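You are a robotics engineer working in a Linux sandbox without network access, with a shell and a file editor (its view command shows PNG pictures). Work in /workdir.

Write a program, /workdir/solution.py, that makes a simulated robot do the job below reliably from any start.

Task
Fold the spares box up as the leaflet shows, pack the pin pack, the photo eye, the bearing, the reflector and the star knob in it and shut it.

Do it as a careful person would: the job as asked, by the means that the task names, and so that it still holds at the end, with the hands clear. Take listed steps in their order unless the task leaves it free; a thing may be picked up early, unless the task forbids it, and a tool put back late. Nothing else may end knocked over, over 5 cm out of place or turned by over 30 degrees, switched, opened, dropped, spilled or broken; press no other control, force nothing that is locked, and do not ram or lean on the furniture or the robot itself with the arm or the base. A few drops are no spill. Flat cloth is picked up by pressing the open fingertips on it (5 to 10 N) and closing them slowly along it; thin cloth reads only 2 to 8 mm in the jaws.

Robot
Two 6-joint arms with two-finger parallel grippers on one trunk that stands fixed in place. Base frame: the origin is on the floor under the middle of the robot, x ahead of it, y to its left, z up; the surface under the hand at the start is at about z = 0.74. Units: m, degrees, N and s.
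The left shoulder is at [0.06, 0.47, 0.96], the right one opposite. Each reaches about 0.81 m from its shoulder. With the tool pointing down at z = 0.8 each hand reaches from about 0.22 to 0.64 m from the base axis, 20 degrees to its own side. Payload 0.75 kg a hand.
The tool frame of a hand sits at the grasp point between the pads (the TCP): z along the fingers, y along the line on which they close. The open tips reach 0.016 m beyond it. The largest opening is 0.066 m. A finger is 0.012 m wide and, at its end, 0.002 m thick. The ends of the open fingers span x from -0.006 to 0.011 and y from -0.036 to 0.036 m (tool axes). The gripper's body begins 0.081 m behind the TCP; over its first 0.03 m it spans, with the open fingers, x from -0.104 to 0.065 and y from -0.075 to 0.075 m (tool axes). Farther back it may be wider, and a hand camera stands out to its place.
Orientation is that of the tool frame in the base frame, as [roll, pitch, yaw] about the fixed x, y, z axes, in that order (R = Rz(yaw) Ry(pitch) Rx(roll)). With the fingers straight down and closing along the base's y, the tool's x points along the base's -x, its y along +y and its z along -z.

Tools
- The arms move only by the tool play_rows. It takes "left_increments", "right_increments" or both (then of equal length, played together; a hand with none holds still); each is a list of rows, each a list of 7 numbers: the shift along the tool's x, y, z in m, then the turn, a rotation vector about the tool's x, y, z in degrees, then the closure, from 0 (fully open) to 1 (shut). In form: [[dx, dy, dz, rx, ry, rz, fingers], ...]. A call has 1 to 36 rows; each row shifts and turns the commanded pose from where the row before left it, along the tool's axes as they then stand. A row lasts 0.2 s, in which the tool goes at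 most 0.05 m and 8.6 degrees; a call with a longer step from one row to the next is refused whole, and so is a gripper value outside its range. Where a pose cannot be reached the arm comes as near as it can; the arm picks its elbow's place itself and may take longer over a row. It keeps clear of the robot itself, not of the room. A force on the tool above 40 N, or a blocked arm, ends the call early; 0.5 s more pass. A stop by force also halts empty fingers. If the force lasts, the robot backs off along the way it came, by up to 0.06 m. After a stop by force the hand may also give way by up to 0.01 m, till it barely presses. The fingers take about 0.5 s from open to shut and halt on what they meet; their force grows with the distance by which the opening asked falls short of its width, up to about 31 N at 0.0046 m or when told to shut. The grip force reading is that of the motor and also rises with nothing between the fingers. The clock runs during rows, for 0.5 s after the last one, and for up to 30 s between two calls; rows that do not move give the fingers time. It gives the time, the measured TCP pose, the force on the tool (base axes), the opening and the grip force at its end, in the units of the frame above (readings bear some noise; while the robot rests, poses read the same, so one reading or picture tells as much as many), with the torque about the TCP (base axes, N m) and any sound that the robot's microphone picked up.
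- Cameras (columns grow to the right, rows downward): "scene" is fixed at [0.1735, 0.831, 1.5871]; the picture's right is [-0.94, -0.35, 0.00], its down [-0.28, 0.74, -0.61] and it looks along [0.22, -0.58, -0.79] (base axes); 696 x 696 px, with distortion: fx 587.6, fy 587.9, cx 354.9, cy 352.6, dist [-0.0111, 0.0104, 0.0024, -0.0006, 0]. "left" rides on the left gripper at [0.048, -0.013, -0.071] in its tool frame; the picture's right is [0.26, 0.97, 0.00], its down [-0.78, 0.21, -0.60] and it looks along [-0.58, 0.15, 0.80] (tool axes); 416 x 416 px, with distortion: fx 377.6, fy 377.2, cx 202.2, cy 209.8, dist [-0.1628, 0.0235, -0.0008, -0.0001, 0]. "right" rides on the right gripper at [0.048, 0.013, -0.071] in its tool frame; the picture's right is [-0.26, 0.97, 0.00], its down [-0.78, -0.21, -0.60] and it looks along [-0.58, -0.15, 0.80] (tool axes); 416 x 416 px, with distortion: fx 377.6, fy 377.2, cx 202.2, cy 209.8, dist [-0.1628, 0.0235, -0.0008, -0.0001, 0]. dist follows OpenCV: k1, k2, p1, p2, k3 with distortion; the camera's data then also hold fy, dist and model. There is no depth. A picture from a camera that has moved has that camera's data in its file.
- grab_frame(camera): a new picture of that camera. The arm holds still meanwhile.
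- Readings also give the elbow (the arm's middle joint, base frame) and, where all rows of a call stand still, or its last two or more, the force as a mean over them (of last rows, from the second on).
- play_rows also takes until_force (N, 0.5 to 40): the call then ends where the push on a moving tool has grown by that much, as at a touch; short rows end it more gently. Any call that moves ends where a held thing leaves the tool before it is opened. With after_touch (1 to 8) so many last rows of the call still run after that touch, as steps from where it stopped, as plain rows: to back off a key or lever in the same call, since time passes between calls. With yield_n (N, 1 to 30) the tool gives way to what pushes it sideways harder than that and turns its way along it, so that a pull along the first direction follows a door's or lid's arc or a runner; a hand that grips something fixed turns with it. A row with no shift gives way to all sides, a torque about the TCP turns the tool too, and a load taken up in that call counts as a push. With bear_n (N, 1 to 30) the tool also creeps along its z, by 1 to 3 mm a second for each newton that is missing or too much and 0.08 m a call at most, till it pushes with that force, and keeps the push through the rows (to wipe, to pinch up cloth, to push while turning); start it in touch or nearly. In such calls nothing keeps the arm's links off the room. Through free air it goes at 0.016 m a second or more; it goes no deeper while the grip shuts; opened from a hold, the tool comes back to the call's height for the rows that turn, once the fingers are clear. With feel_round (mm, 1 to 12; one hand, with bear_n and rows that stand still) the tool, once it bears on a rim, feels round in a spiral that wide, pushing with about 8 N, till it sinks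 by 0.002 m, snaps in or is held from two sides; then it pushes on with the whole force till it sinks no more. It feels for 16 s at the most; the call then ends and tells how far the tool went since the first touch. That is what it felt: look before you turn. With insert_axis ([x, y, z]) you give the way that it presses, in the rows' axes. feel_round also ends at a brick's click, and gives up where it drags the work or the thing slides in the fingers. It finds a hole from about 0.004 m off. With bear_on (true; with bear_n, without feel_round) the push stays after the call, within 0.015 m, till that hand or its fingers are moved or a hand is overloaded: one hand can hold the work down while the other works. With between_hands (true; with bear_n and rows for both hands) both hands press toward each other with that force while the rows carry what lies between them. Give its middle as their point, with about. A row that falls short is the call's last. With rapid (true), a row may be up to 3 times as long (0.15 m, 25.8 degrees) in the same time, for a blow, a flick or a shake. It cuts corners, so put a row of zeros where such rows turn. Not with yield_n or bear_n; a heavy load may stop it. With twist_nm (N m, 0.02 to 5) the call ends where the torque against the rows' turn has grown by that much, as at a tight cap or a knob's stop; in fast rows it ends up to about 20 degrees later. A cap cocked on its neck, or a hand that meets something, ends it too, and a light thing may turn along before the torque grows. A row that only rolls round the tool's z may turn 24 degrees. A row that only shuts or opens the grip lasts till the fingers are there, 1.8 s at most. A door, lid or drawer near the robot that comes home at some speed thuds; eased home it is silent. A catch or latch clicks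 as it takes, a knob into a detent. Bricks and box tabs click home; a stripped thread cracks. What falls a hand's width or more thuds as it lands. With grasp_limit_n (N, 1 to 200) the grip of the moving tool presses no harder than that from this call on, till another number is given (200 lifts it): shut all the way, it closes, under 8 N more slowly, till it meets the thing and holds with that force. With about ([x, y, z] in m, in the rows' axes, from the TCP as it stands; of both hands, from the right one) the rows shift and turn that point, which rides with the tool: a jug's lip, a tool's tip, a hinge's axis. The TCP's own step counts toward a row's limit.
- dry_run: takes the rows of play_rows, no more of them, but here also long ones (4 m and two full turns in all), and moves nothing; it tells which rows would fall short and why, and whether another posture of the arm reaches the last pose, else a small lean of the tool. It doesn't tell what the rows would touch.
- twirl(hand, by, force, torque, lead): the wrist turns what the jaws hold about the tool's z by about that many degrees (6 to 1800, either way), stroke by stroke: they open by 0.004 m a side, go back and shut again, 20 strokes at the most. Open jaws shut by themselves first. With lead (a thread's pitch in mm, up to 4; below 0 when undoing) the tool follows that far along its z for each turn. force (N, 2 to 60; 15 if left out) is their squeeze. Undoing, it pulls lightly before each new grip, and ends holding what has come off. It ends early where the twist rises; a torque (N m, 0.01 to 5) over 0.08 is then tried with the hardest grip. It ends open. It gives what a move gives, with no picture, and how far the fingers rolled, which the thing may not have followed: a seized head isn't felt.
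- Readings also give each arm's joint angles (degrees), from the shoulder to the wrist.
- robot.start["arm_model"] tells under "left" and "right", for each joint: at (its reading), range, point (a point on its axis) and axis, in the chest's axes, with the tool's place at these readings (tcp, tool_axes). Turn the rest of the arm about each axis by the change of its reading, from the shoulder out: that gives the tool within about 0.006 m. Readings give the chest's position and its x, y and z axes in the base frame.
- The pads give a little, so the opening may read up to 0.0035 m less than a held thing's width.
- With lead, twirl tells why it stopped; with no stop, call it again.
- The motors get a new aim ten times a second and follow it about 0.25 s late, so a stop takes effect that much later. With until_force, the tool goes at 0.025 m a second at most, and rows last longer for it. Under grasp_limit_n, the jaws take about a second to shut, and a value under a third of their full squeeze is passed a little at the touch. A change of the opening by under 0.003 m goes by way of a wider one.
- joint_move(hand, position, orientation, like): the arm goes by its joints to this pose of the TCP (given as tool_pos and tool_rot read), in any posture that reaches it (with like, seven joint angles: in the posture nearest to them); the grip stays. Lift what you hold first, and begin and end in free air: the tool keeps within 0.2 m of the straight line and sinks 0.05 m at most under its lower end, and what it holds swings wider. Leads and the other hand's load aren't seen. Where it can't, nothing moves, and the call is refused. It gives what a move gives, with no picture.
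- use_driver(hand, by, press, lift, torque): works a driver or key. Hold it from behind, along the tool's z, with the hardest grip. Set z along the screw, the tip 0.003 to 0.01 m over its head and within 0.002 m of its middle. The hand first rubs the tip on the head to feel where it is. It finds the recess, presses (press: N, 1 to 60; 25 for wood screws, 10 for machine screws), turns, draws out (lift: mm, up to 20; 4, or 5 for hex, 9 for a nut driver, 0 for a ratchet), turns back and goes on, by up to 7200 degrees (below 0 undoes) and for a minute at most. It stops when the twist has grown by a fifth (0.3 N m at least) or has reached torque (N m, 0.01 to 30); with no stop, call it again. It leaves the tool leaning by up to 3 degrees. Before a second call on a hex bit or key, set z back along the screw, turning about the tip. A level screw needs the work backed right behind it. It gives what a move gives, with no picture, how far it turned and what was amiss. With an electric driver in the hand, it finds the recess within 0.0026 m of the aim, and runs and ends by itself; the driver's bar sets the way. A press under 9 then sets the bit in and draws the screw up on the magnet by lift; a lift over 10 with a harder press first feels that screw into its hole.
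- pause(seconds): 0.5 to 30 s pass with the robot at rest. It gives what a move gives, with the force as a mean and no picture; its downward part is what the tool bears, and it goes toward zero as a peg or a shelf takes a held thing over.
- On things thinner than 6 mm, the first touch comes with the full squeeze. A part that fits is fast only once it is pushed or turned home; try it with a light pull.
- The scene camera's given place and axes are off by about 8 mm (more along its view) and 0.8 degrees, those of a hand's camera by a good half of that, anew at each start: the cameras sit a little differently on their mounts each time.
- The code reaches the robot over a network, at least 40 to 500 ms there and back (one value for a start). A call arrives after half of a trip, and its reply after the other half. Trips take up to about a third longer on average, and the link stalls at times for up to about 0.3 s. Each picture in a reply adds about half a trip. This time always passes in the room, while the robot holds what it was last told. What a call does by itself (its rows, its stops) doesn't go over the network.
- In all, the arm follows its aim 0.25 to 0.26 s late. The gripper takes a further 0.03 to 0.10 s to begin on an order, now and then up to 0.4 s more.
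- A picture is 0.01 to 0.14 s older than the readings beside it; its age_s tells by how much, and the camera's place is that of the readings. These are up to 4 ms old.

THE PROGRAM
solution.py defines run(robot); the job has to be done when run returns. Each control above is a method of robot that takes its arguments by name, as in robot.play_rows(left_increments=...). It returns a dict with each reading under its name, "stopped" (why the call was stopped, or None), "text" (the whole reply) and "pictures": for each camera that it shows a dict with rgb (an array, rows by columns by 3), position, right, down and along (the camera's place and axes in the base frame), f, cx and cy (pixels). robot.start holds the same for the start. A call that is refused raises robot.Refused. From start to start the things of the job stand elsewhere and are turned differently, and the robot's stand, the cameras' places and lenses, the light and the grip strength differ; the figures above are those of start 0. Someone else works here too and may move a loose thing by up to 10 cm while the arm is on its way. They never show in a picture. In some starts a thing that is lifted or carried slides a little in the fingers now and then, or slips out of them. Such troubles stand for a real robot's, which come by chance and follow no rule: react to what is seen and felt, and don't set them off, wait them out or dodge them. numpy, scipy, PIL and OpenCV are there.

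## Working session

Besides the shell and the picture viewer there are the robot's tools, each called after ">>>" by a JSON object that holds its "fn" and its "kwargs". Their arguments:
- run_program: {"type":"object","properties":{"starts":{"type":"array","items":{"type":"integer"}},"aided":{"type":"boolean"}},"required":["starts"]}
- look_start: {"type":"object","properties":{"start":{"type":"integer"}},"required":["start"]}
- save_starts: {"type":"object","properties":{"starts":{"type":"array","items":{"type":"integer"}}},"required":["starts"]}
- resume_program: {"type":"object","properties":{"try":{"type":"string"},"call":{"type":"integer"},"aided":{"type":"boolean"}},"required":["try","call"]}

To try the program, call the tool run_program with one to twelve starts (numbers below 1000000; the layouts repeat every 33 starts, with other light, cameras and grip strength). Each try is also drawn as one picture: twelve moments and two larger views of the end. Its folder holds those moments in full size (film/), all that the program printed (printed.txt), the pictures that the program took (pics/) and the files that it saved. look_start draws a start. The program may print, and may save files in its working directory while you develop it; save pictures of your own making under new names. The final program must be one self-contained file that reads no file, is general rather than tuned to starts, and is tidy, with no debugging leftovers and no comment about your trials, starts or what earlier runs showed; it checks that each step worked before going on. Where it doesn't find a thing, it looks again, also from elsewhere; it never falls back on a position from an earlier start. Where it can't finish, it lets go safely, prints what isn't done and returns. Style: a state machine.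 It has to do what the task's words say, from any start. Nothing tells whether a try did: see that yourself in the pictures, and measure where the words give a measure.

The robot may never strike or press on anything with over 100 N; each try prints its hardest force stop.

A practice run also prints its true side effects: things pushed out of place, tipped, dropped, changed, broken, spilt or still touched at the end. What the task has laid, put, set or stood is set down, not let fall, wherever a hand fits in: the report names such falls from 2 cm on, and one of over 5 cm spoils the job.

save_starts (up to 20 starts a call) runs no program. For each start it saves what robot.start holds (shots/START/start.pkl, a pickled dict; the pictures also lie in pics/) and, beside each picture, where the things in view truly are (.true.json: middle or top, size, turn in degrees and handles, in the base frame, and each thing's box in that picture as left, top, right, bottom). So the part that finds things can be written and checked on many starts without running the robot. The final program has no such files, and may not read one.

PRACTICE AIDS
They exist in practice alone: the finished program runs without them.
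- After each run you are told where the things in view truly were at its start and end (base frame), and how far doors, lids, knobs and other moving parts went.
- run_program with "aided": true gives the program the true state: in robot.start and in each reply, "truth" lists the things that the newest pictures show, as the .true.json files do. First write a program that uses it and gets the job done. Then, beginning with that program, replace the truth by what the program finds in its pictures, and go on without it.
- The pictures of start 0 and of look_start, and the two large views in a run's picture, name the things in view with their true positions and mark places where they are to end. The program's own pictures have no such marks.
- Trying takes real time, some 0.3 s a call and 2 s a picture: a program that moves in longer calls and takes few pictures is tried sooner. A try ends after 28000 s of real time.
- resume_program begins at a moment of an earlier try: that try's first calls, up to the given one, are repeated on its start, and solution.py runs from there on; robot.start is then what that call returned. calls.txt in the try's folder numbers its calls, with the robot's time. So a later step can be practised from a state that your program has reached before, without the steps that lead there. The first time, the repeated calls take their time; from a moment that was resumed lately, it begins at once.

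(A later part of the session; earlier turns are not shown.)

```bash
cd /workdir && cat lib/c_see.py lib/d_est.py
```

```text
# ---------------------------------------------------------------- pictures

def sample(image, uv):
    uv = np.asarray(uv, np.float32)
    flat = uv.reshape(len(uv), -1, 2)
    return cv2.remap(image, flat[..., 0], flat[..., 1], cv2.INTER_LINEAR, borderMode=cv2.BORDER_REPLICATE).reshape(
        uv.shape[:-1] + image.shape[2:])


def disc(radius):
    return cv2.getStructuringElement(cv2.MORPH_ELLIPSE, (2 * radius + 1,) * 2)


class View:
    """A picture freed of distortion, with its camera's place p and axes R (columns: right, down, along)."""

    def __init__(self, camera, picture):
        self.camera = camera
        self.focal = vec(picture['f'], picture.get('fy', picture['f']))
        self.centre = vec(picture['cx'], picture['cy'])
        K = np.array([[self.focal[0], 0, self.centre[0]], [0, self.focal[1], self.centre[1]], [0, 0, 1]])
        self.rgb = cv2.undistort(np.ascontiguousarray(picture['rgb']), K, np.array(picture.get('dist', [0] * 5), float))
        self.size = len(self.rgb)
        u, _, vt = np.linalg.svd(np.array([picture['right'], picture['down'], picture['along']]).T)
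        self.p, self.R = from_metres(picture['position']), u @ vt
        self.soft = cv2.GaussianBlur(self.rgb.astype(np.float32), (0, 0), 0.7)
        red, blue = self.soft[..., 0], self.soft[..., 2]
        self.tan = (red - blue) / (red + blue + 120)
        dark = ((self.soft.max(2) < 75) & (self.tan < 0.08)).astype(np.uint8)
        thick = 2 if camera == 'scene' else 5
        self.hidden = cv2.dilate(cv2.morphologyEx(dark, cv2.MORPH_OPEN, disc(thick)), disc(thick)).astype(np.float32)

    def project(self, points):
        local = (np.asarray(points) - self.p) @ self.R
        return local[..., :2] / np.maximum(local[..., 2:], 1) * self.focal + self.centre

    def rays(self, uv):
        plane = (np.asarray(uv, float) - self.centre) / self.focal
        return np.concatenate([plane, np.ones_like(plane[..., :1])], -1) @ self.R.T

    def at_height(self, uv, z):
        rays = self.rays(uv)
        return self.p + rays * ((z - self.p[2]) / rays[..., 2:])

    def inside(self, uv, margin=0):
        return np.all((uv > margin) & (uv < self.size - 1 - margin), -1)


# ---------------------------------------------------------------- fitting the box to pictures

TABS = [[(s * 32, -178.5), (s * 61.5, -178.5), (s * 64, -175), (s * 30, -175)][::s] for s in (1, -1)]
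SLOTS = [[(s * 29, -75.3), (s * 29, -71.3), (s * 64.7, -71.3), (s * 64.7, -75.3)][::s] for s in (1, -1)]
SHEETS = [(name, PANELS[name][3]) for name in NAMES] + [('inner', tab) for tab in TABS]


def sides_of(outline):
    """Starting corners, directions, lengths and outward normals of an anticlockwise outline."""
    corners = np.array(outline, float)
    along = np.roll(corners, -1, 0) - corners
    length = np.linalg.norm(along, axis=1)
    along /= length[:, None]
    return corners, along, length, along[:, ::-1] * (1, -1)


def within(outline, xy, margin=0.0):
    corners, _, _, out = sides_of(outline)
    return np.all(xy @ out.T - (corners * out).sum(1) < margin, -1)


def rim_points(spacing=3.0):
    """Points along all panel borders in the flat blank: panel, place, outward normal and whether it is a cut edge."""
    rows = []
    for name, outline in SHEETS + [('base', slot) for slot in SLOTS]:
        for corner, along, length, out in zip(*sides_of(outline)):
            count = int((length - 2) / spacing + 1)
            for t in (np.arange(count) + 0.5) / count * (length - 2) + 1:
                rows.append((NAMES.index(name), *(corner + t * along), *out))
    rows = np.array(rows)
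    beyond = rows[:, 1:3] + 0.5 * rows[:, 3:5]
    joined = np.any([within(outline, beyond) for _, outline in SHEETS], 0)
    cut = ~joined | np.any([within(slot[::-1], beyond) for slot in SLOTS], 0)
    return rows[:, 0].astype(int), np.c_[rows[:, 1:3], 0 * cut], np.c_[rows[:, 3:5], 0 * cut], cut


RIM_PANEL, RIM_POINT, RIM_OUT, RIM_CUT = rim_points()
CARRIES = np.array([[crease in carried_by(name) for crease in CREASES] for name in NAMES])


def card_depth(frames, view, uv):
    """How far along each pixel's ray the first card face lies, and that face's panel (-1 for none)."""
    rays = view.rays(uv)
    depth, panel = np.full(len(uv), np.inf), np.full(len(uv), -1)
    for name, outline in SHEETS:
        R, t = frames[name]
        eye, way = (view.p - t) @ R, rays @ R
        reach = (np.sign(eye[2]) * CARD / 2 - eye[2]) / (way[:, 2] + 1e-9)
        xy = eye[:2] + way[:, :2] * reach[:, None]
        hit = (reach > 0) & (reach < depth) & within(outline, xy, 0.01)
        if name == 'base':
            hit &= ~np.any([within(slot[::-1], xy) for slot in SLOTS], 0)
        depth[hit], panel[hit] = reach[hit], NAMES.index(name)
    return depth, panel


def visible_rim(box, view):
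    """The rim points at which this view should show tan card ending: place, pixel, outward pixel normal, panel."""
    frames = box.frames()
    R = np.array([frames[name][0] for name in NAMES])[RIM_PANEL]
    t = np.array([frames[name][1] for name in NAMES])[RIM_PANEL]
    middle, out, normal = t + np.einsum('nij,nj->ni', R, RIM_POINT), np.einsum('nij,nj->ni', R, RIM_OUT), R[:, :, 2]
    face = normal * np.sign(((view.p - middle) * normal).sum(1))[:, None]
    points = middle + face * CARD / 2
    uv = view.project(points)
    depth = (points - view.p) @ view.R[:, 2]
    along = view.project(points + np.cross(normal, out)) - uv
    across = along[:, ::-1] * (1, -1) / (np.linalg.norm(along, axis=1)[:, None] + 1e-9)
    spread = ((view.project(points + out) - uv) * across).sum(1)
    across *= np.sign(spread)[:, None]
    dark_width = ((view.project(points - face * CARD) - uv) * across).sum(1)
    keep = view.inside(uv, 3) & (depth > 30) & (np.abs(spread) > 0.08)
    points, uv, across, panel, depth = points[keep], uv[keep], across[keep], RIM_PANEL[keep], depth[keep]
    dark = (RIM_CUT & (dark_width > 1.5))[keep]
    seen = (card_depth(frames, view, uv - 0.5 * across)[1] == panel) & (card_depth(frames, view, uv - 2.5 * across)[1] >= 0)
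    behind = card_depth(frames, view, uv + 1.5 * across)[0]
    clear = np.isinf(behind) & np.isinf(card_depth(frames, view, uv + 0.5 * across)[0])
    keep = seen & (clear | (dark & (behind > depth + 1.5)))
    return points[keep], uv[keep], across[keep], panel[keep]


def find_borders(view, uv, across, reach):
    """For each expected border the offset at which the card really ends; also whether it was found or is hidden."""
    reach = np.broadcast_to(reach, len(uv))[:, None]
    steps = np.arange(-np.ceil(reach.max()) - 1.5, reach.max() + 1.6, 0.5)
    line = uv[:, None] + steps[:, None] * across[:, None]
    tan = sample(view.tan, line)
    drop = tan[:, :-4] - tan[:, 4:]
    steps, line = steps[2:-2], line[:, 2:-2]
    peak = (drop[:, 1:-1] >= drop[:, :-2]) & (drop[:, 1:-1] > drop[:, 2:]) & (drop[:, 1:-1] > 0.035)
    peak &= (sample(view.hidden, line[:, 1:-1]) < 0.5) & view.inside(line[:, 1:-1], 2) & (np.abs(steps[1:-1]) <= reach)
    score = peak * np.minimum(drop[:, 1:-1], 0.1) * np.exp(-(steps[1:-1] / reach) ** 2 * 2)
    best = score.argmax(1) + 1
    a, b, c = (drop[np.arange(len(uv)), best + k] for k in (-1, 0, 1))
    offset = steps[best] + 0.25 * (a - c) / np.minimum(a - 2 * b + c, -1e-6)
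    return offset, score.max(1) > 0, sample(view.hidden, uv) > 0.5


def pixel_slopes(view, points, across):
    """Pixels along each normal for one millimetre of each point's shift."""
    local = (points - view.p) @ view.R
    weighted = across * view.focal
    return np.c_[weighted, -(weighted * local[:, :2]).sum(1) / local[:, 2]] / local[:, 2:] @ view.R.T


def rigid_columns(slopes, points, pivot):
    return np.c_[slopes, np.radians(np.cross(points - pivot, slopes))]


# ---------------------------------------------------------------- what is known of the arms, the cameras and the box

OFFSET = {'left': slice(0, 6), 'right': slice(18, 24)}
PLAY = {'left': slice(6, 12), 'right': slice(24, 30)}
MOUNT = {'left': slice(12, 18), 'right': slice(30, 36), 'scene': slice(36, 42)}
STAND, FOLDS = slice(42, 48), slice(48, 62)
OFFSET_SPREAD, PLAY_SPREAD = vec(0.8, 0.4, 0.5, 2.5, 1.5, 2), vec(0.08, 0.08, 0.1, 0.25, 0.25, 0.2)


def read_pose(readings, hand):
    R = Rotation.from_euler('xyz', readings[hand + '_tool_rot'], degrees=True).as_matrix()
    return from_metres(readings[hand + '_tool_pos']) + TIP_BEYOND_TCP * R[:, 2], R


class Belief:
    """A Kalman filter over the joints' offsets and play, the cameras' mounts, the box's place and its creases."""

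    def __init__(self, start):
        arm = np.r_[OFFSET_SPREAD, PLAY_SPREAD, 4, 4, 4, 0.4, 0.4, 0.4]
        self.x = np.zeros(FOLDS.stop)
        self.P = np.diag(np.r_[arm, arm, 7, 7, 9, 0.7, 0.7, 0.7, 10, 10, 0.1, 0.05, 0.05, 3, np.full(len(CREASES), 0.2)] ** 2)
        self.level = np.eye(3)
        self.seat = {}
        for hand in HANDS:
            p, R = read_pose(start, hand)
            view = View(hand, start['pictures'][hand])
            self.seat[hand] = (view.p - p) @ R, R.T @ view.R

    def copy(self):
        twin = copy.copy(self)
        twin.x, twin.P = self.x.copy(), self.P.copy()
        return twin

    @property
    def box(self):
        stand = self.x[STAND]
        return Box(stand[:3], rot(stand[3:] * (1, 1, 0)) @ rot(stand[5] * Z), dict(zip(CREASES, self.x[FOLDS])))

    def offsets(self, hand):
        return self.x[OFFSET[hand]] + self.x[PLAY[hand]]

    def reset(self, where, mean, spread):
        self.x[where] = mean
        self.P[where, :] = self.P[:, where] = 0
        index = np.arange(len(self.x))[where]
        self.P[index, index] = np.square(spread)

    def expect_box(self, p=None, yaw=None, shift=5.0, turn=2.0, tilt=0.3):
        """The box may have moved: take it to stand about here, on the table."""
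        p = self.box.p if p is None else p
        yaw = self.x[STAND][5] if yaw is None else yaw
        self.reset(STAND, [p[0], p[1], 0, 0, 0, yaw], [shift, shift, 0.1 + tilt, tilt, tilt, turn])

    def expect_fold(self, name, angle=None, spread=5.0):
        index = FOLDS.start + CREASES.index(name)
        self.reset(index, self.x[index] if angle is None else angle, spread)

    def adopt(self, view):
        """Notes the joint readings behind a new picture."""
        view.given = view.p, view.R
        if view.camera in HANDS:
            at, axes = self.seat[view.camera]
            R = view.R @ axes.T
            view.joints = inverse(view.camera, view.p - R @ at, R)
            self.reset(PLAY[view.camera], 0, PLAY_SPREAD)
        self.place(view)
        return view

    def place(self, view):
        """Puts a view's camera where it is believed to have been."""
        mount = self.x[MOUNT[view.camera]]
        if view.camera == 'scene':
            view.p, view.R = view.given[0] + mount[:3], rot(mount[3:]) @ view.given[1]
        else:
            at, axes = self.seat[view.camera]
            view.chain = chain(view.camera, view.joints + self.offsets(view.camera))
            p, R = view.chain[2:]
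            view.p, view.R = p + R @ (at + mount[:3]), R @ rot(mount[3:]) @ axes

    def camera_columns(self, view, points, slopes, on_hand=False):
        """How the state moves fixed points (or points that ride on the hand) across a picture."""
        J = np.zeros((len(points), len(self.x)))
        mount = -rigid_columns(slopes, points, view.p)
        if view.camera in HANDS:
            pivots, axes, _, R = view.chain
            mount = np.c_[mount[:, :3] @ R, mount[:, 3:] @ R]
            if not on_hand:
                turns = np.radians(np.cross(points[:, None] - pivots, slopes[:, None]))
                J[:, OFFSET[view.camera]] = J[:, PLAY[view.camera]] = -(turns * axes).sum(2)
        J[:, MOUNT[view.camera]] = mount
        return J

    def rim_columns(self, view, points, across, panel):
        box = self.box
        slopes = pixel_slopes(view, points, across)
        J = self.camera_columns(view, points, slopes)
        J[:, STAND] = rigid_columns(slopes, points, box.p)
        frames = box.frames()
        for k, name in enumerate(CREASES):
            (R, t), (_, at, out, _) = frames[name], PANELS[name]
            turn = np.radians(np.cross(points - t - R @ vec(*at, 0), slopes)) @ R @ vec(out[1], -out[0], 0)
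            J[:, FOLDS.start + k] = turn * CARRIES[panel, k]
        return J

    def observe(self, J, miss, spread):
        gain = self.P @ J.T @ np.linalg.inv(J @ self.P @ J.T + np.eye(len(J)) * spread ** 2)
        self.x += gain @ miss
        self.P -= gain @ J @ self.P

    def fit_fingertips(self, view, opening):
        """Finds the camera's shift on its mount from the corners of the open fingertips; tells whether they were seen."""
        p, R = view.chain[2:]
        m = -MIRROR[view.camera]
        corners = np.array([p + R @ vec(7.5, side * m * (opening / 2 + 1), 0) for side in (-1, 1)])
        window = np.stack(np.meshgrid(*[np.arange(-55, 55, 0.5)] * 2), -1)
        misses = []
        for uv, way in zip(view.project(corners), (unit((0.8 * m, -0.6)), unit((-0.15 * m, -1)))):
            light = sample(view.soft.sum(2), window + uv)
            _, labels, stats, _ = cv2.connectedComponentsWithStats((light < np.percentile(light, [3, 60]).mean()).astype(np.uint8))
            finger = window[labels == 1 + stats[1:, cv2.CC_STAT_AREA].argmax()]
            misses.append(finger[finger @ way > (finger @ way).max() - 0.4].mean(0))
        points, across = np.repeat(corners, 2, 0), np.tile(np.eye(2), (2, 1))
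        J = self.camera_columns(view, points, pixel_slopes(view, points, across), on_hand=True)
        miss = np.ravel(misses)
        if miss @ np.linalg.solve(J @ self.P @ J.T + np.eye(4) * 4, miss) > 22:
            return False
        self.observe(J, miss, 2.0)
        self.place(view)
        return True

    def fit(self, views, widest=40):
        """Fits the box's borders to the views; gives the counts of border points that match and that do not."""
        prior, weight = self.x.copy(), np.linalg.inv(self.P)
        for limit in [r for r in (40, 30, 20, 14, 9, 6, 4) if r <= widest] + [3, 3]:
            rows, misses, scales, tried = [], [], [], 0
            for view in views:
                self.place(view)
                points, uv, across, panel = visible_rim(self.box, view)
                if len(points) == 0:
                    continue
                J = self.rim_columns(view, points, across, panel)
                doubt = np.sqrt(np.einsum('ij,jk,ik->i', J, self.P, J))
                reach = np.clip(2.5 * doubt, 3, limit)
                offset, found, hidden = find_borders(view, uv, across, reach)
                tried += (found | ~hidden).sum()
                rows.append(J[found]), misses.append(offset[found]), scales.append(np.maximum(reach[found] / 5, 0.7))
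            if not rows:
                return 0, 0
            J, miss, scale = np.concatenate(rows), np.concatenate(misses), np.concatenate(scales)
            step = np.zeros(len(prior))
            for soften in (3, 2, 1, 1):
                w = 1 / (1 + ((miss - J @ step) / (soften * scale)) ** 2) / (3 * scale) ** 2
                H = J.T @ (J * w[:, None]) + weight
                step = np.linalg.solve(H, J.T @ (w * miss) - weight @ (self.x - prior))
            self.x += step
        self.P = np.linalg.inv(H)
        self.surprise = (self.x - prior) @ weight @ (self.x - prior)
        for view in views:
            self.place(view)
        matched = int((np.abs(miss - J @ step) < 1.5).sum())
        return matched, int(tried - matched)
```

```bash
cd /workdir && cat lib/e_arm.py lib/f_fold.py lib/x_dev.py
```

```text
# ---------------------------------------------------------------- moving the arms

WIDEST, LEAST_CHANGE = 66.0, 3.3
JOINT_GIVE = vec(0.73, 0.22, 0.25, 1.05, 0.7, 4.0)  # degrees for each newton metre


class Trouble(Exception):
    """A step cannot be done as planned."""


def trailing(q, way):
    """How far each joint's aim must lead for the joint to rest at q after moving the given way (-1 to 1)."""
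    upper, fore = sin(q[1] + BEND), sin(q[1] + q[2])
    high = vec(0.3, -0.3 - 0.3 * upper, 0.05, 0.25, 0.2, 0.3)
    low = vec(-0.28, -0.39 - 1.25 * upper - 0.79 * fore, -0.85, -0.05, -0.05, -0.25)
    return (high + low) / 2 + way * (high - low) / 2


def to(p=None, R=None, gap=None, push=None):
    """A waypoint: place and axes of the fingertips, gap between them, force to exert. None keeps what was before."""
    return p, R, gap, None if push is None else np.zeros(3) + push


def raised(hand, p, R, height):
    """The pose lifted to at least a height, and drawn in as far as the arm's length then asks."""
    p = vec(p[0], p[1], max(p[2], height))
    for _ in range(10):
        if room(hand, p, R) < 0.5:
            p = p + 5 * unit((SHOULDER[hand] - p) * (1, 1, 0))
    return p, R


class Arm:
    """Turns true fingertip poses into rows, allowing for the joints' offsets, friction and give."""

    def __init__(self, rig, hand):
        self.rig, self.hand = rig, hand
        self.way, self.push = np.zeros(6), np.zeros(3)
        self.gap = self.order = min(self.opening, WIDEST)
        self.settle()

    @property
    def joints(self):
        return inverse(self.hand, *read_pose(self.rig.readings, self.hand))

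    @property
    def pose(self):
        return forward(self.hand, self.joints + self.rig.belief.offsets(self.hand))

    @property
    def opening(self):
        return self.rig.readings[self.hand + '_opening'] * 1000

    @property
    def squeeze(self):
        return self.rig.readings[self.hand + '_finger_force']

    @property
    def force(self):
        return np.array(self.rig.readings[self.hand + '_contact_force'])

    def settle(self):
        """In free air: takes the arm's aim to be the one that leaves it where it now rests."""
        self.goal = self.joints
        self.aim = forward(self.hand, self.goal + trailing(self.goal, self.way))
        self.p, self.R = self.pose

    def halt(self):
        """After a stop the robot aims where it stands."""
        self.goal, self.aim, self.push = self.joints, read_pose(self.rig.readings, self.hand), np.zeros(3)
        self.p, self.R = self.pose

    def solve(self, p, R):
        if room(self.hand, p, R) < 0:
            raise Trouble(f'the {self.hand} hand cannot reach {p.round()}')
        return inverse(self.hand, p, R) - self.rig.belief.offsets(self.hand)

    def steps(self, waypoints, stride, turn):
        p, R, gap, push = self.p, self.R, self.gap, self.push
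        steps = []
        for waypoint in waypoints:
            p1, R1, gap1, push1 = (old if new is None else new for old, new in zip((p, R, gap, push), waypoint))
            swing = rotvec(R.T @ R1)
            need = max(np.linalg.norm(p1 - p) / stride, np.linalg.norm(swing) / turn, np.linalg.norm(push1 - push) / 4)
            count = max(1, int(np.ceil(need - 1e-6)))
            steps += [(p + (p1 - p) * t, R @ rot(swing * t), gap + (gap1 - gap) * t, push + (push1 - push) * t)
                      for t in np.arange(1, count + 1) / count]
            p, R, gap, push = p1, R1, gap1, push1
        return steps

    def orders(self, gaps):
        """The gripper's orders for a run of gaps: it answers a small change by opening first, so changes are pooled."""
        orders = [gaps[-1]]
        for gap in gaps[-2::-1]:
            orders.append(gap if abs(gap - orders[-1]) > LEAST_CHANGE else orders[-1])
        return [self.order if abs(order - self.order) <= LEAST_CHANGE else order for order in orders[::-1]]

    def row(self, step, order):
        q = self.solve(*step[:2])
        load = np.degrees(jacobian(self.hand, q)[0]).T @ step[3] / 1000
        loaded = min(1, np.linalg.norm(step[3]) / 8)
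        self.way = np.clip(self.way + (q - self.goal) / 0.08, -1, 1)
        way = (1 - loaded) * self.way + loaded * 0.6 * np.clip(load / 2, -1, 1)
        p, R = forward(self.hand, q + JOINT_GIVE * load + trailing(q, way))
        p0, R0 = self.aim
        shift = (p - TIP_BEYOND_TCP * R[:, 2] - p0 + TIP_BEYOND_TCP * R0[:, 2]) @ R0
        turn = rotvec(R0.T @ R)
        shift, turn = shift * min(1, 49.5 / (np.linalg.norm(shift) + 1e-9)), turn * min(1, 8.5 / (np.linalg.norm(turn) + 1e-9))
        R = R0 @ rot(turn)
        self.goal, self.aim = q, (p0 + R0 @ shift + TIP_BEYOND_TCP * (R - R0)[:, 2], R)
        self.p, self.R, self.gap, self.push = step
        self.order = order
        return [float(v) for v in (*shift / 1000, *turn, np.clip(1 - order / WIDEST, 0, 1))]


class Rig:
    """The robot: both arms, the cameras and the belief that ties them to the box."""

    def __init__(self, robot):
        self.robot, self.readings = robot, robot.start
        self.belief = Belief(robot.start)
        self.arm = {hand: Arm(self, hand) for hand in HANDS}

    def move(self, stride=25.0, turn=6.0, free=False, **moves):
        """Leads the named hands through their waypoints together; tells whether they went all the way."""
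        options = {key: moves.pop(key) for key in list(moves) if key not in HANDS}
        paths = {hand: self.arm[hand].steps(waypoints, stride, turn) for hand, waypoints in moves.items()}
        length = max(map(len, paths.values()))
        for hand, path in paths.items():
            path += [path[-1]] * (length - len(path))
            for step in path:
                self.arm[hand].solve(*step[:2])
            paths[hand] = list(zip(path, self.arm[hand].orders([step[2] for step in path])))
        for first in range(0, length, 36):
            rows = {hand + '_increments': [self.arm[hand].row(*step) for step in path[first:first + 36]]
                    for hand, path in paths.items()}
            self.readings = self.robot.play_rows(**rows, **options)
            if self.readings['stopped'] or 'out of reach' in self.readings['text']:
                for hand in paths:
                    self.arm[hand].halt()
                return False
        if free:
            for hand in paths:
                self.arm[hand].settle()
        return True

    def insist(self, hand, tolerance=1.0, most=25.0, tries=3):
        """Pushes harder or softer till a loaded hand stands where it was sent; gives the way still missing."""
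        arm = self.arm[hand]
        for _ in range(tries):
            miss = arm.p - arm.pose[0]
            if np.linalg.norm(miss) < tolerance:
                break
            J = jacobian(hand, arm.goal)[0]
            push = arm.push + np.linalg.solve(J * JOINT_GIVE @ np.degrees(J).T / 1000, miss)
            self.move(**{hand: [to(push=push * min(1, most / np.linalg.norm(push))), to()]})
        return arm.p - arm.pose[0]

    def travel(self, hand, p, R, gap=None, height=90.0):
        """Through free air: up to a height, across by the joints and down again."""
        arm = self.arm[hand]
        ends = [inverse(hand, *raised(hand, at, axes, height)) for at, axes in ((arm.p, arm.R), (p, R))]
        count = int(np.abs(ends[1] - ends[0]).max() / 7) + 1
        across = [forward(hand, ends[0] + (ends[1] - ends[0]) * t) for t in np.linspace(0, 1, count + 1)]
        floor = min(across[0][0][2], across[-1][0][2])
        across = [to(*raised(hand, at, axes, floor)) for at, axes in across]
        if not self.move(**{hand: across[:1] + [to(*across[0][:2], gap, 0)] + across[1:] + [to(p, R)]}, stride=40, turn=8, free=True):
            raise Trouble(f'the {hand} arm was stopped on its way: {self.readings["stopped"]}')

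    def aimed(self, hand, target, distance, azimuth, elevation, spin=0):
        """The fingertips' pose at which the hand camera looks at a target, along a heading and downwards."""
        along = cos(elevation) * heading(azimuth) - sin(elevation) * Z
        right = heading(azimuth + 90)
        at, axes = self.belief.seat[hand]
        R = rot(spin * along) @ np.c_[right, np.cross(along, right), along] @ axes.T
        return target - distance * along - R @ at, R

    def picture(self, camera):
        return self.belief.adopt(View(camera, self.robot.grab_frame(camera=camera)['pictures'][camera]))


# ---------------------------------------------------------------- folding a flap that lies on the table, with one hand

class Crease:
    """The upright plane across a crease whose parent panel lies on the table: u points outwards, z up.

    The inner finger stands on the parent and the outer finger works the flap. Roll swings the tips outwards.
    """

    def __init__(self, box, hand, name, along):
        parent, at, out, outline = PANELS[name]
        self.length = (np.subtract(outline, at) @ out).max()
        R, t = box.frames()[parent]
        self.origin = (t + R @ (vec(*at, 0) + along * vec(-out[1], out[0], 0))) * (1, 1, 0)
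        self.heading = bearing(R @ vec(*out, 0))
        facing = bearing(self.origin - SHOULDER[hand])
        self.side = 1 if abs(wrap(self.heading - 90 - facing)) < 90 else -1
        self.pitch = 0

    def point(self, u, z):
        return self.origin + u * heading(self.heading) + z * Z

    def axes(self, roll):
        return tool(self.heading - 90 * self.side, roll, self.heading) @ rot(self.pitch * max(0, roll) / 42 * Y)

    def force(self, inwards, down):
        return -inwards * heading(self.heading) - down * Z

    def inner(self, u, z, roll, width, gap=None, push=None):
        """The waypoint that puts the inner finger's tip at (u, z)."""
        tip = self.point(u + width / 2 * cos(roll), z + width / 2 * sin(roll))
        return to(tip, self.axes(roll), width if gap is None else gap, push)

    def outer(self, u, z, roll, width, push=None):
        return self.inner(u - width * cos(roll), z - width * sin(roll), roll, width, None, push)

    def skin(self, fold, radius=None):
        """(u, z) of the flap's outer face, at its edge or at a radius."""
        radius = self.length if radius is None else radius
        return vec(radius * cos(fold) + CARD / 2 * sin(fold), CARD / 2 + radius * sin(fold) - CARD / 2 * cos(fold))

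    def contact(self, inside, fold, roll):
        """The gap at which the outer finger meets the flap, and how far above its tip the flap's edge then is."""
        u, z = self.skin(fold) + (inside, -CARD)
        width, depth = u * cos(roll) + z * sin(roll), z * cos(roll) - u * sin(roll)
        if fold - roll > 90:
            width = (inside * sin(fold) + CARD / 2) / sin(fold - roll)
        return width, depth

    def rolling(self, inside, fold, roll, rolls):
        """The folds that the flap passes when its edge sticks to the rolling outer finger."""
        folds = np.arange(0.0, 135, 0.25)
        depth = self.contact(inside, fold, roll)[1]
        return [folds[np.argmin([abs(self.contact(inside, f, r)[1] - depth) for f in folds])] for r in rolls]


import pickle
np.set_printoptions(precision=1,suppress=True,linewidth=200)
TN={'left side':'side-','right side':'side+','left front ear':'front ear-','right front ear':'front ear+','left back ear':'back ear-','right back ear':'back ear+','front wall':'front','wall top':'top','inner wall':'inner','back wall':'back','lid':'lid','left lid wing':'wing-','right lid wing':'wing+','lid flap':'flap'}
PARTN=('pin pack','photo eye','bearing','reflector','star knob')
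class Spy:
    def __init__(s,robot): s.r=robot; s.start=robot.start; s.Refused=robot.Refused; s.log=[]; s.parts={}; s.last=robot.start; s.tag=''; s.verbose=False; s.fold=dict.fromkeys(CREASES,0.0); s.box=None; s.n=0; s.note(robot.start); s.belief=None
    def note(s,r):
        s.seen={}
        for t in r.get('truth',[]):
            if t['name'] in PARTN: s.parts[t['name']]=t
            if t['name']=='spares box': s.box=t
            elif t['name'][11:] in TN: s.seen[TN[t['name'][11:]]]=t['now']
        s.fold.update(s.seen)
    def __getattr__(s,name):
        def call(**kw):
            r=getattr(s.r,name)(**kw); s.n+=1
            if name=='grab_frame':
                s.note(r); c=kw['camera']
                s.log.append(dict(tag=s.tag,cam=c,pic=r['pictures'][c],n=s.n,last={k:v for k,v in s.last.items() if k not in('pictures','text','truth')},truth={t['name']:t for t in r.get('truth',[])},belief=(s.belief.x.copy(),s.belief.P.copy(),s.belief.seat) if s.belief else None))
            else:
                s.last=r
                for l in r['text'].split('\n'):
                    if l and not l.startswith(('time:','left_','right_','chest','stops so')) and (s.verbose or 'joints allow' not in l): print(f'  MSG#{s.n}',l[:200])
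            return r
        return call
told={}
def tell(g,tag,cam='scene',hands=()):
    s=g.robot; s.tag=tag; v=g.picture(cam); b=s.box
    t=''.join(f" | {h[0]} p{g.belief.box.local(g.arm[h].pose[0])} o{g.arm[h].opening:.1f} f{g.arm[h].squeeze:.0f} F{g.arm[h].force.round().astype(int)}" for h in hands)
    print(f"#{s.n} {tag}: {[round(c*1000) for c in b['centre']]} y{b['yaw']:.0f} t{b['tilt']}",' '.join(f'{k}={a:.1f}' for k,a in s.seen.items() if abs(a-told.get(k,0))>0.45)+t); told.update({k:a for k,a in s.seen.items() if abs(a-told.get(k,0))>0.45})
    return v
def truebox(g):
    b=g.robot.box; return Box(np.r_[from_metres(b['centre'])[:2],0],rot(b['yaw']*Z),g.robot.fold)
REST={'left':(vec(60,760,220),tool(80)),'right':(vec(330,-330,230),tool(0))}
def rest(g,h,height=90): g.travel(h,*REST[h],66,height)
def calibrate(g,hands=HANDS):
    B=g.belief
    for h in hands:
        g.picture('scene'); t=truebox(g); B.expect_box(t.p,t.yaw,1,0.5,0.05); [B.expect_fold(k,a,0.5) for k,a in g.robot.fold.items()]
        T=t.at(0,-70 if abs(t.yaw)<90 or h=='left' else 200); az=bearing(T-SHOULDER[h]); first=True
        opts=[(d,g.aimed(h,T,d,az+da,el,spin)) for d in (230,300,380,460) for da in (0,-30,30,-60,60) for el in (60,45,33) for spin in (0,-40,40,-80,80)]
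        opts=[(d,o,inverse(h,*o)[3:]) for d,o in opts if room(h,*o)>10 and 240<o[0][0]<520 and o[0][2]>90 and -o[1][2,2]>cos(40) and abs(inverse(h,*o)[5])<100]; used=[]
        for k in range(3):
            d,(p,R),q=max(opts,key=lambda o:-o[0]/4+(min(np.linalg.norm(o[2]-u) for u in used) if used else -abs(o[2][2])-abs(o[2][0]))); used.append(q)
            g.travel(h,p,R); g.robot.tag='cal'; v=g.picture(h)
            if first: ok=B.fit_fingertips(v,66)
            best=None
            for d in ([(0,0),(3,0),(-3,0),(0,2),(0,-2)] if first else [(0,0)]):
                c=B.copy(); c.x[OFFSET[h]][3:5]+=d; m=c.fit([v])
                if best is None or m[0]-m[1]>best[0][0]-best[0][1]: best=(m,c)
                if m[0]>5*m[1]: break
            B.x,B.P=best[1].x,best[1].P; first=False; g.arm[h].settle()
            print('cal',h,p,ok,best[0],B.x[OFFSET[h]],B.x[MOUNT[h]][:3])
        rest(g,h)
def check(g,name,**extra):
    g.readings=g.robot.pause(seconds=0.5); s=g.robot; B=g.belief
    st=dict(n=s.n,B=dict(B.__dict__),arms={h:{k:v for k,v in a.__dict__.items() if k!='rig'} for h,a in g.arm.items()},fold=s.fold,box=s.box,extra=extra)
    pickle.dump(st,open(f'ck_{name}.pkl','wb')); print(f'CHECK {name} at call {s.n}')
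def run(robot):
    spy=Spy(robot)
    if RESUME:
        import base64; st=pickle.loads(base64.b64decode(RESUME))
        g=Rig.__new__(Rig); g.robot=spy; g.readings=robot.start; g.belief=Belief.__new__(Belief); g.belief.__dict__=st['B']; g.arm={}
        for h,d in st['arms'].items(): a=g.arm[h]=Arm.__new__(Arm); a.__dict__=d; a.rig=g
        spy.fold,spy.box,spy.n={**dict.fromkeys(CREASES,0.0),**st["fold"]},st['box'],st['n']; g.extra=st['extra']
    else: g=Rig(spy)
    spy.belief=g.belief
    try: main(g)
    finally: pickle.dump(spy.log,open('log.pkl','wb'))
def look(g,h,shift=3,turn=1):
    g.belief.expect_box(shift=shift,turn=turn); g.robot.tag='look'; v=g.picture(h)
    for k,a in g.robot.fold.items(): g.belief.expect_fold(k,a,0.5)
    return g.belief.fit([v])
```

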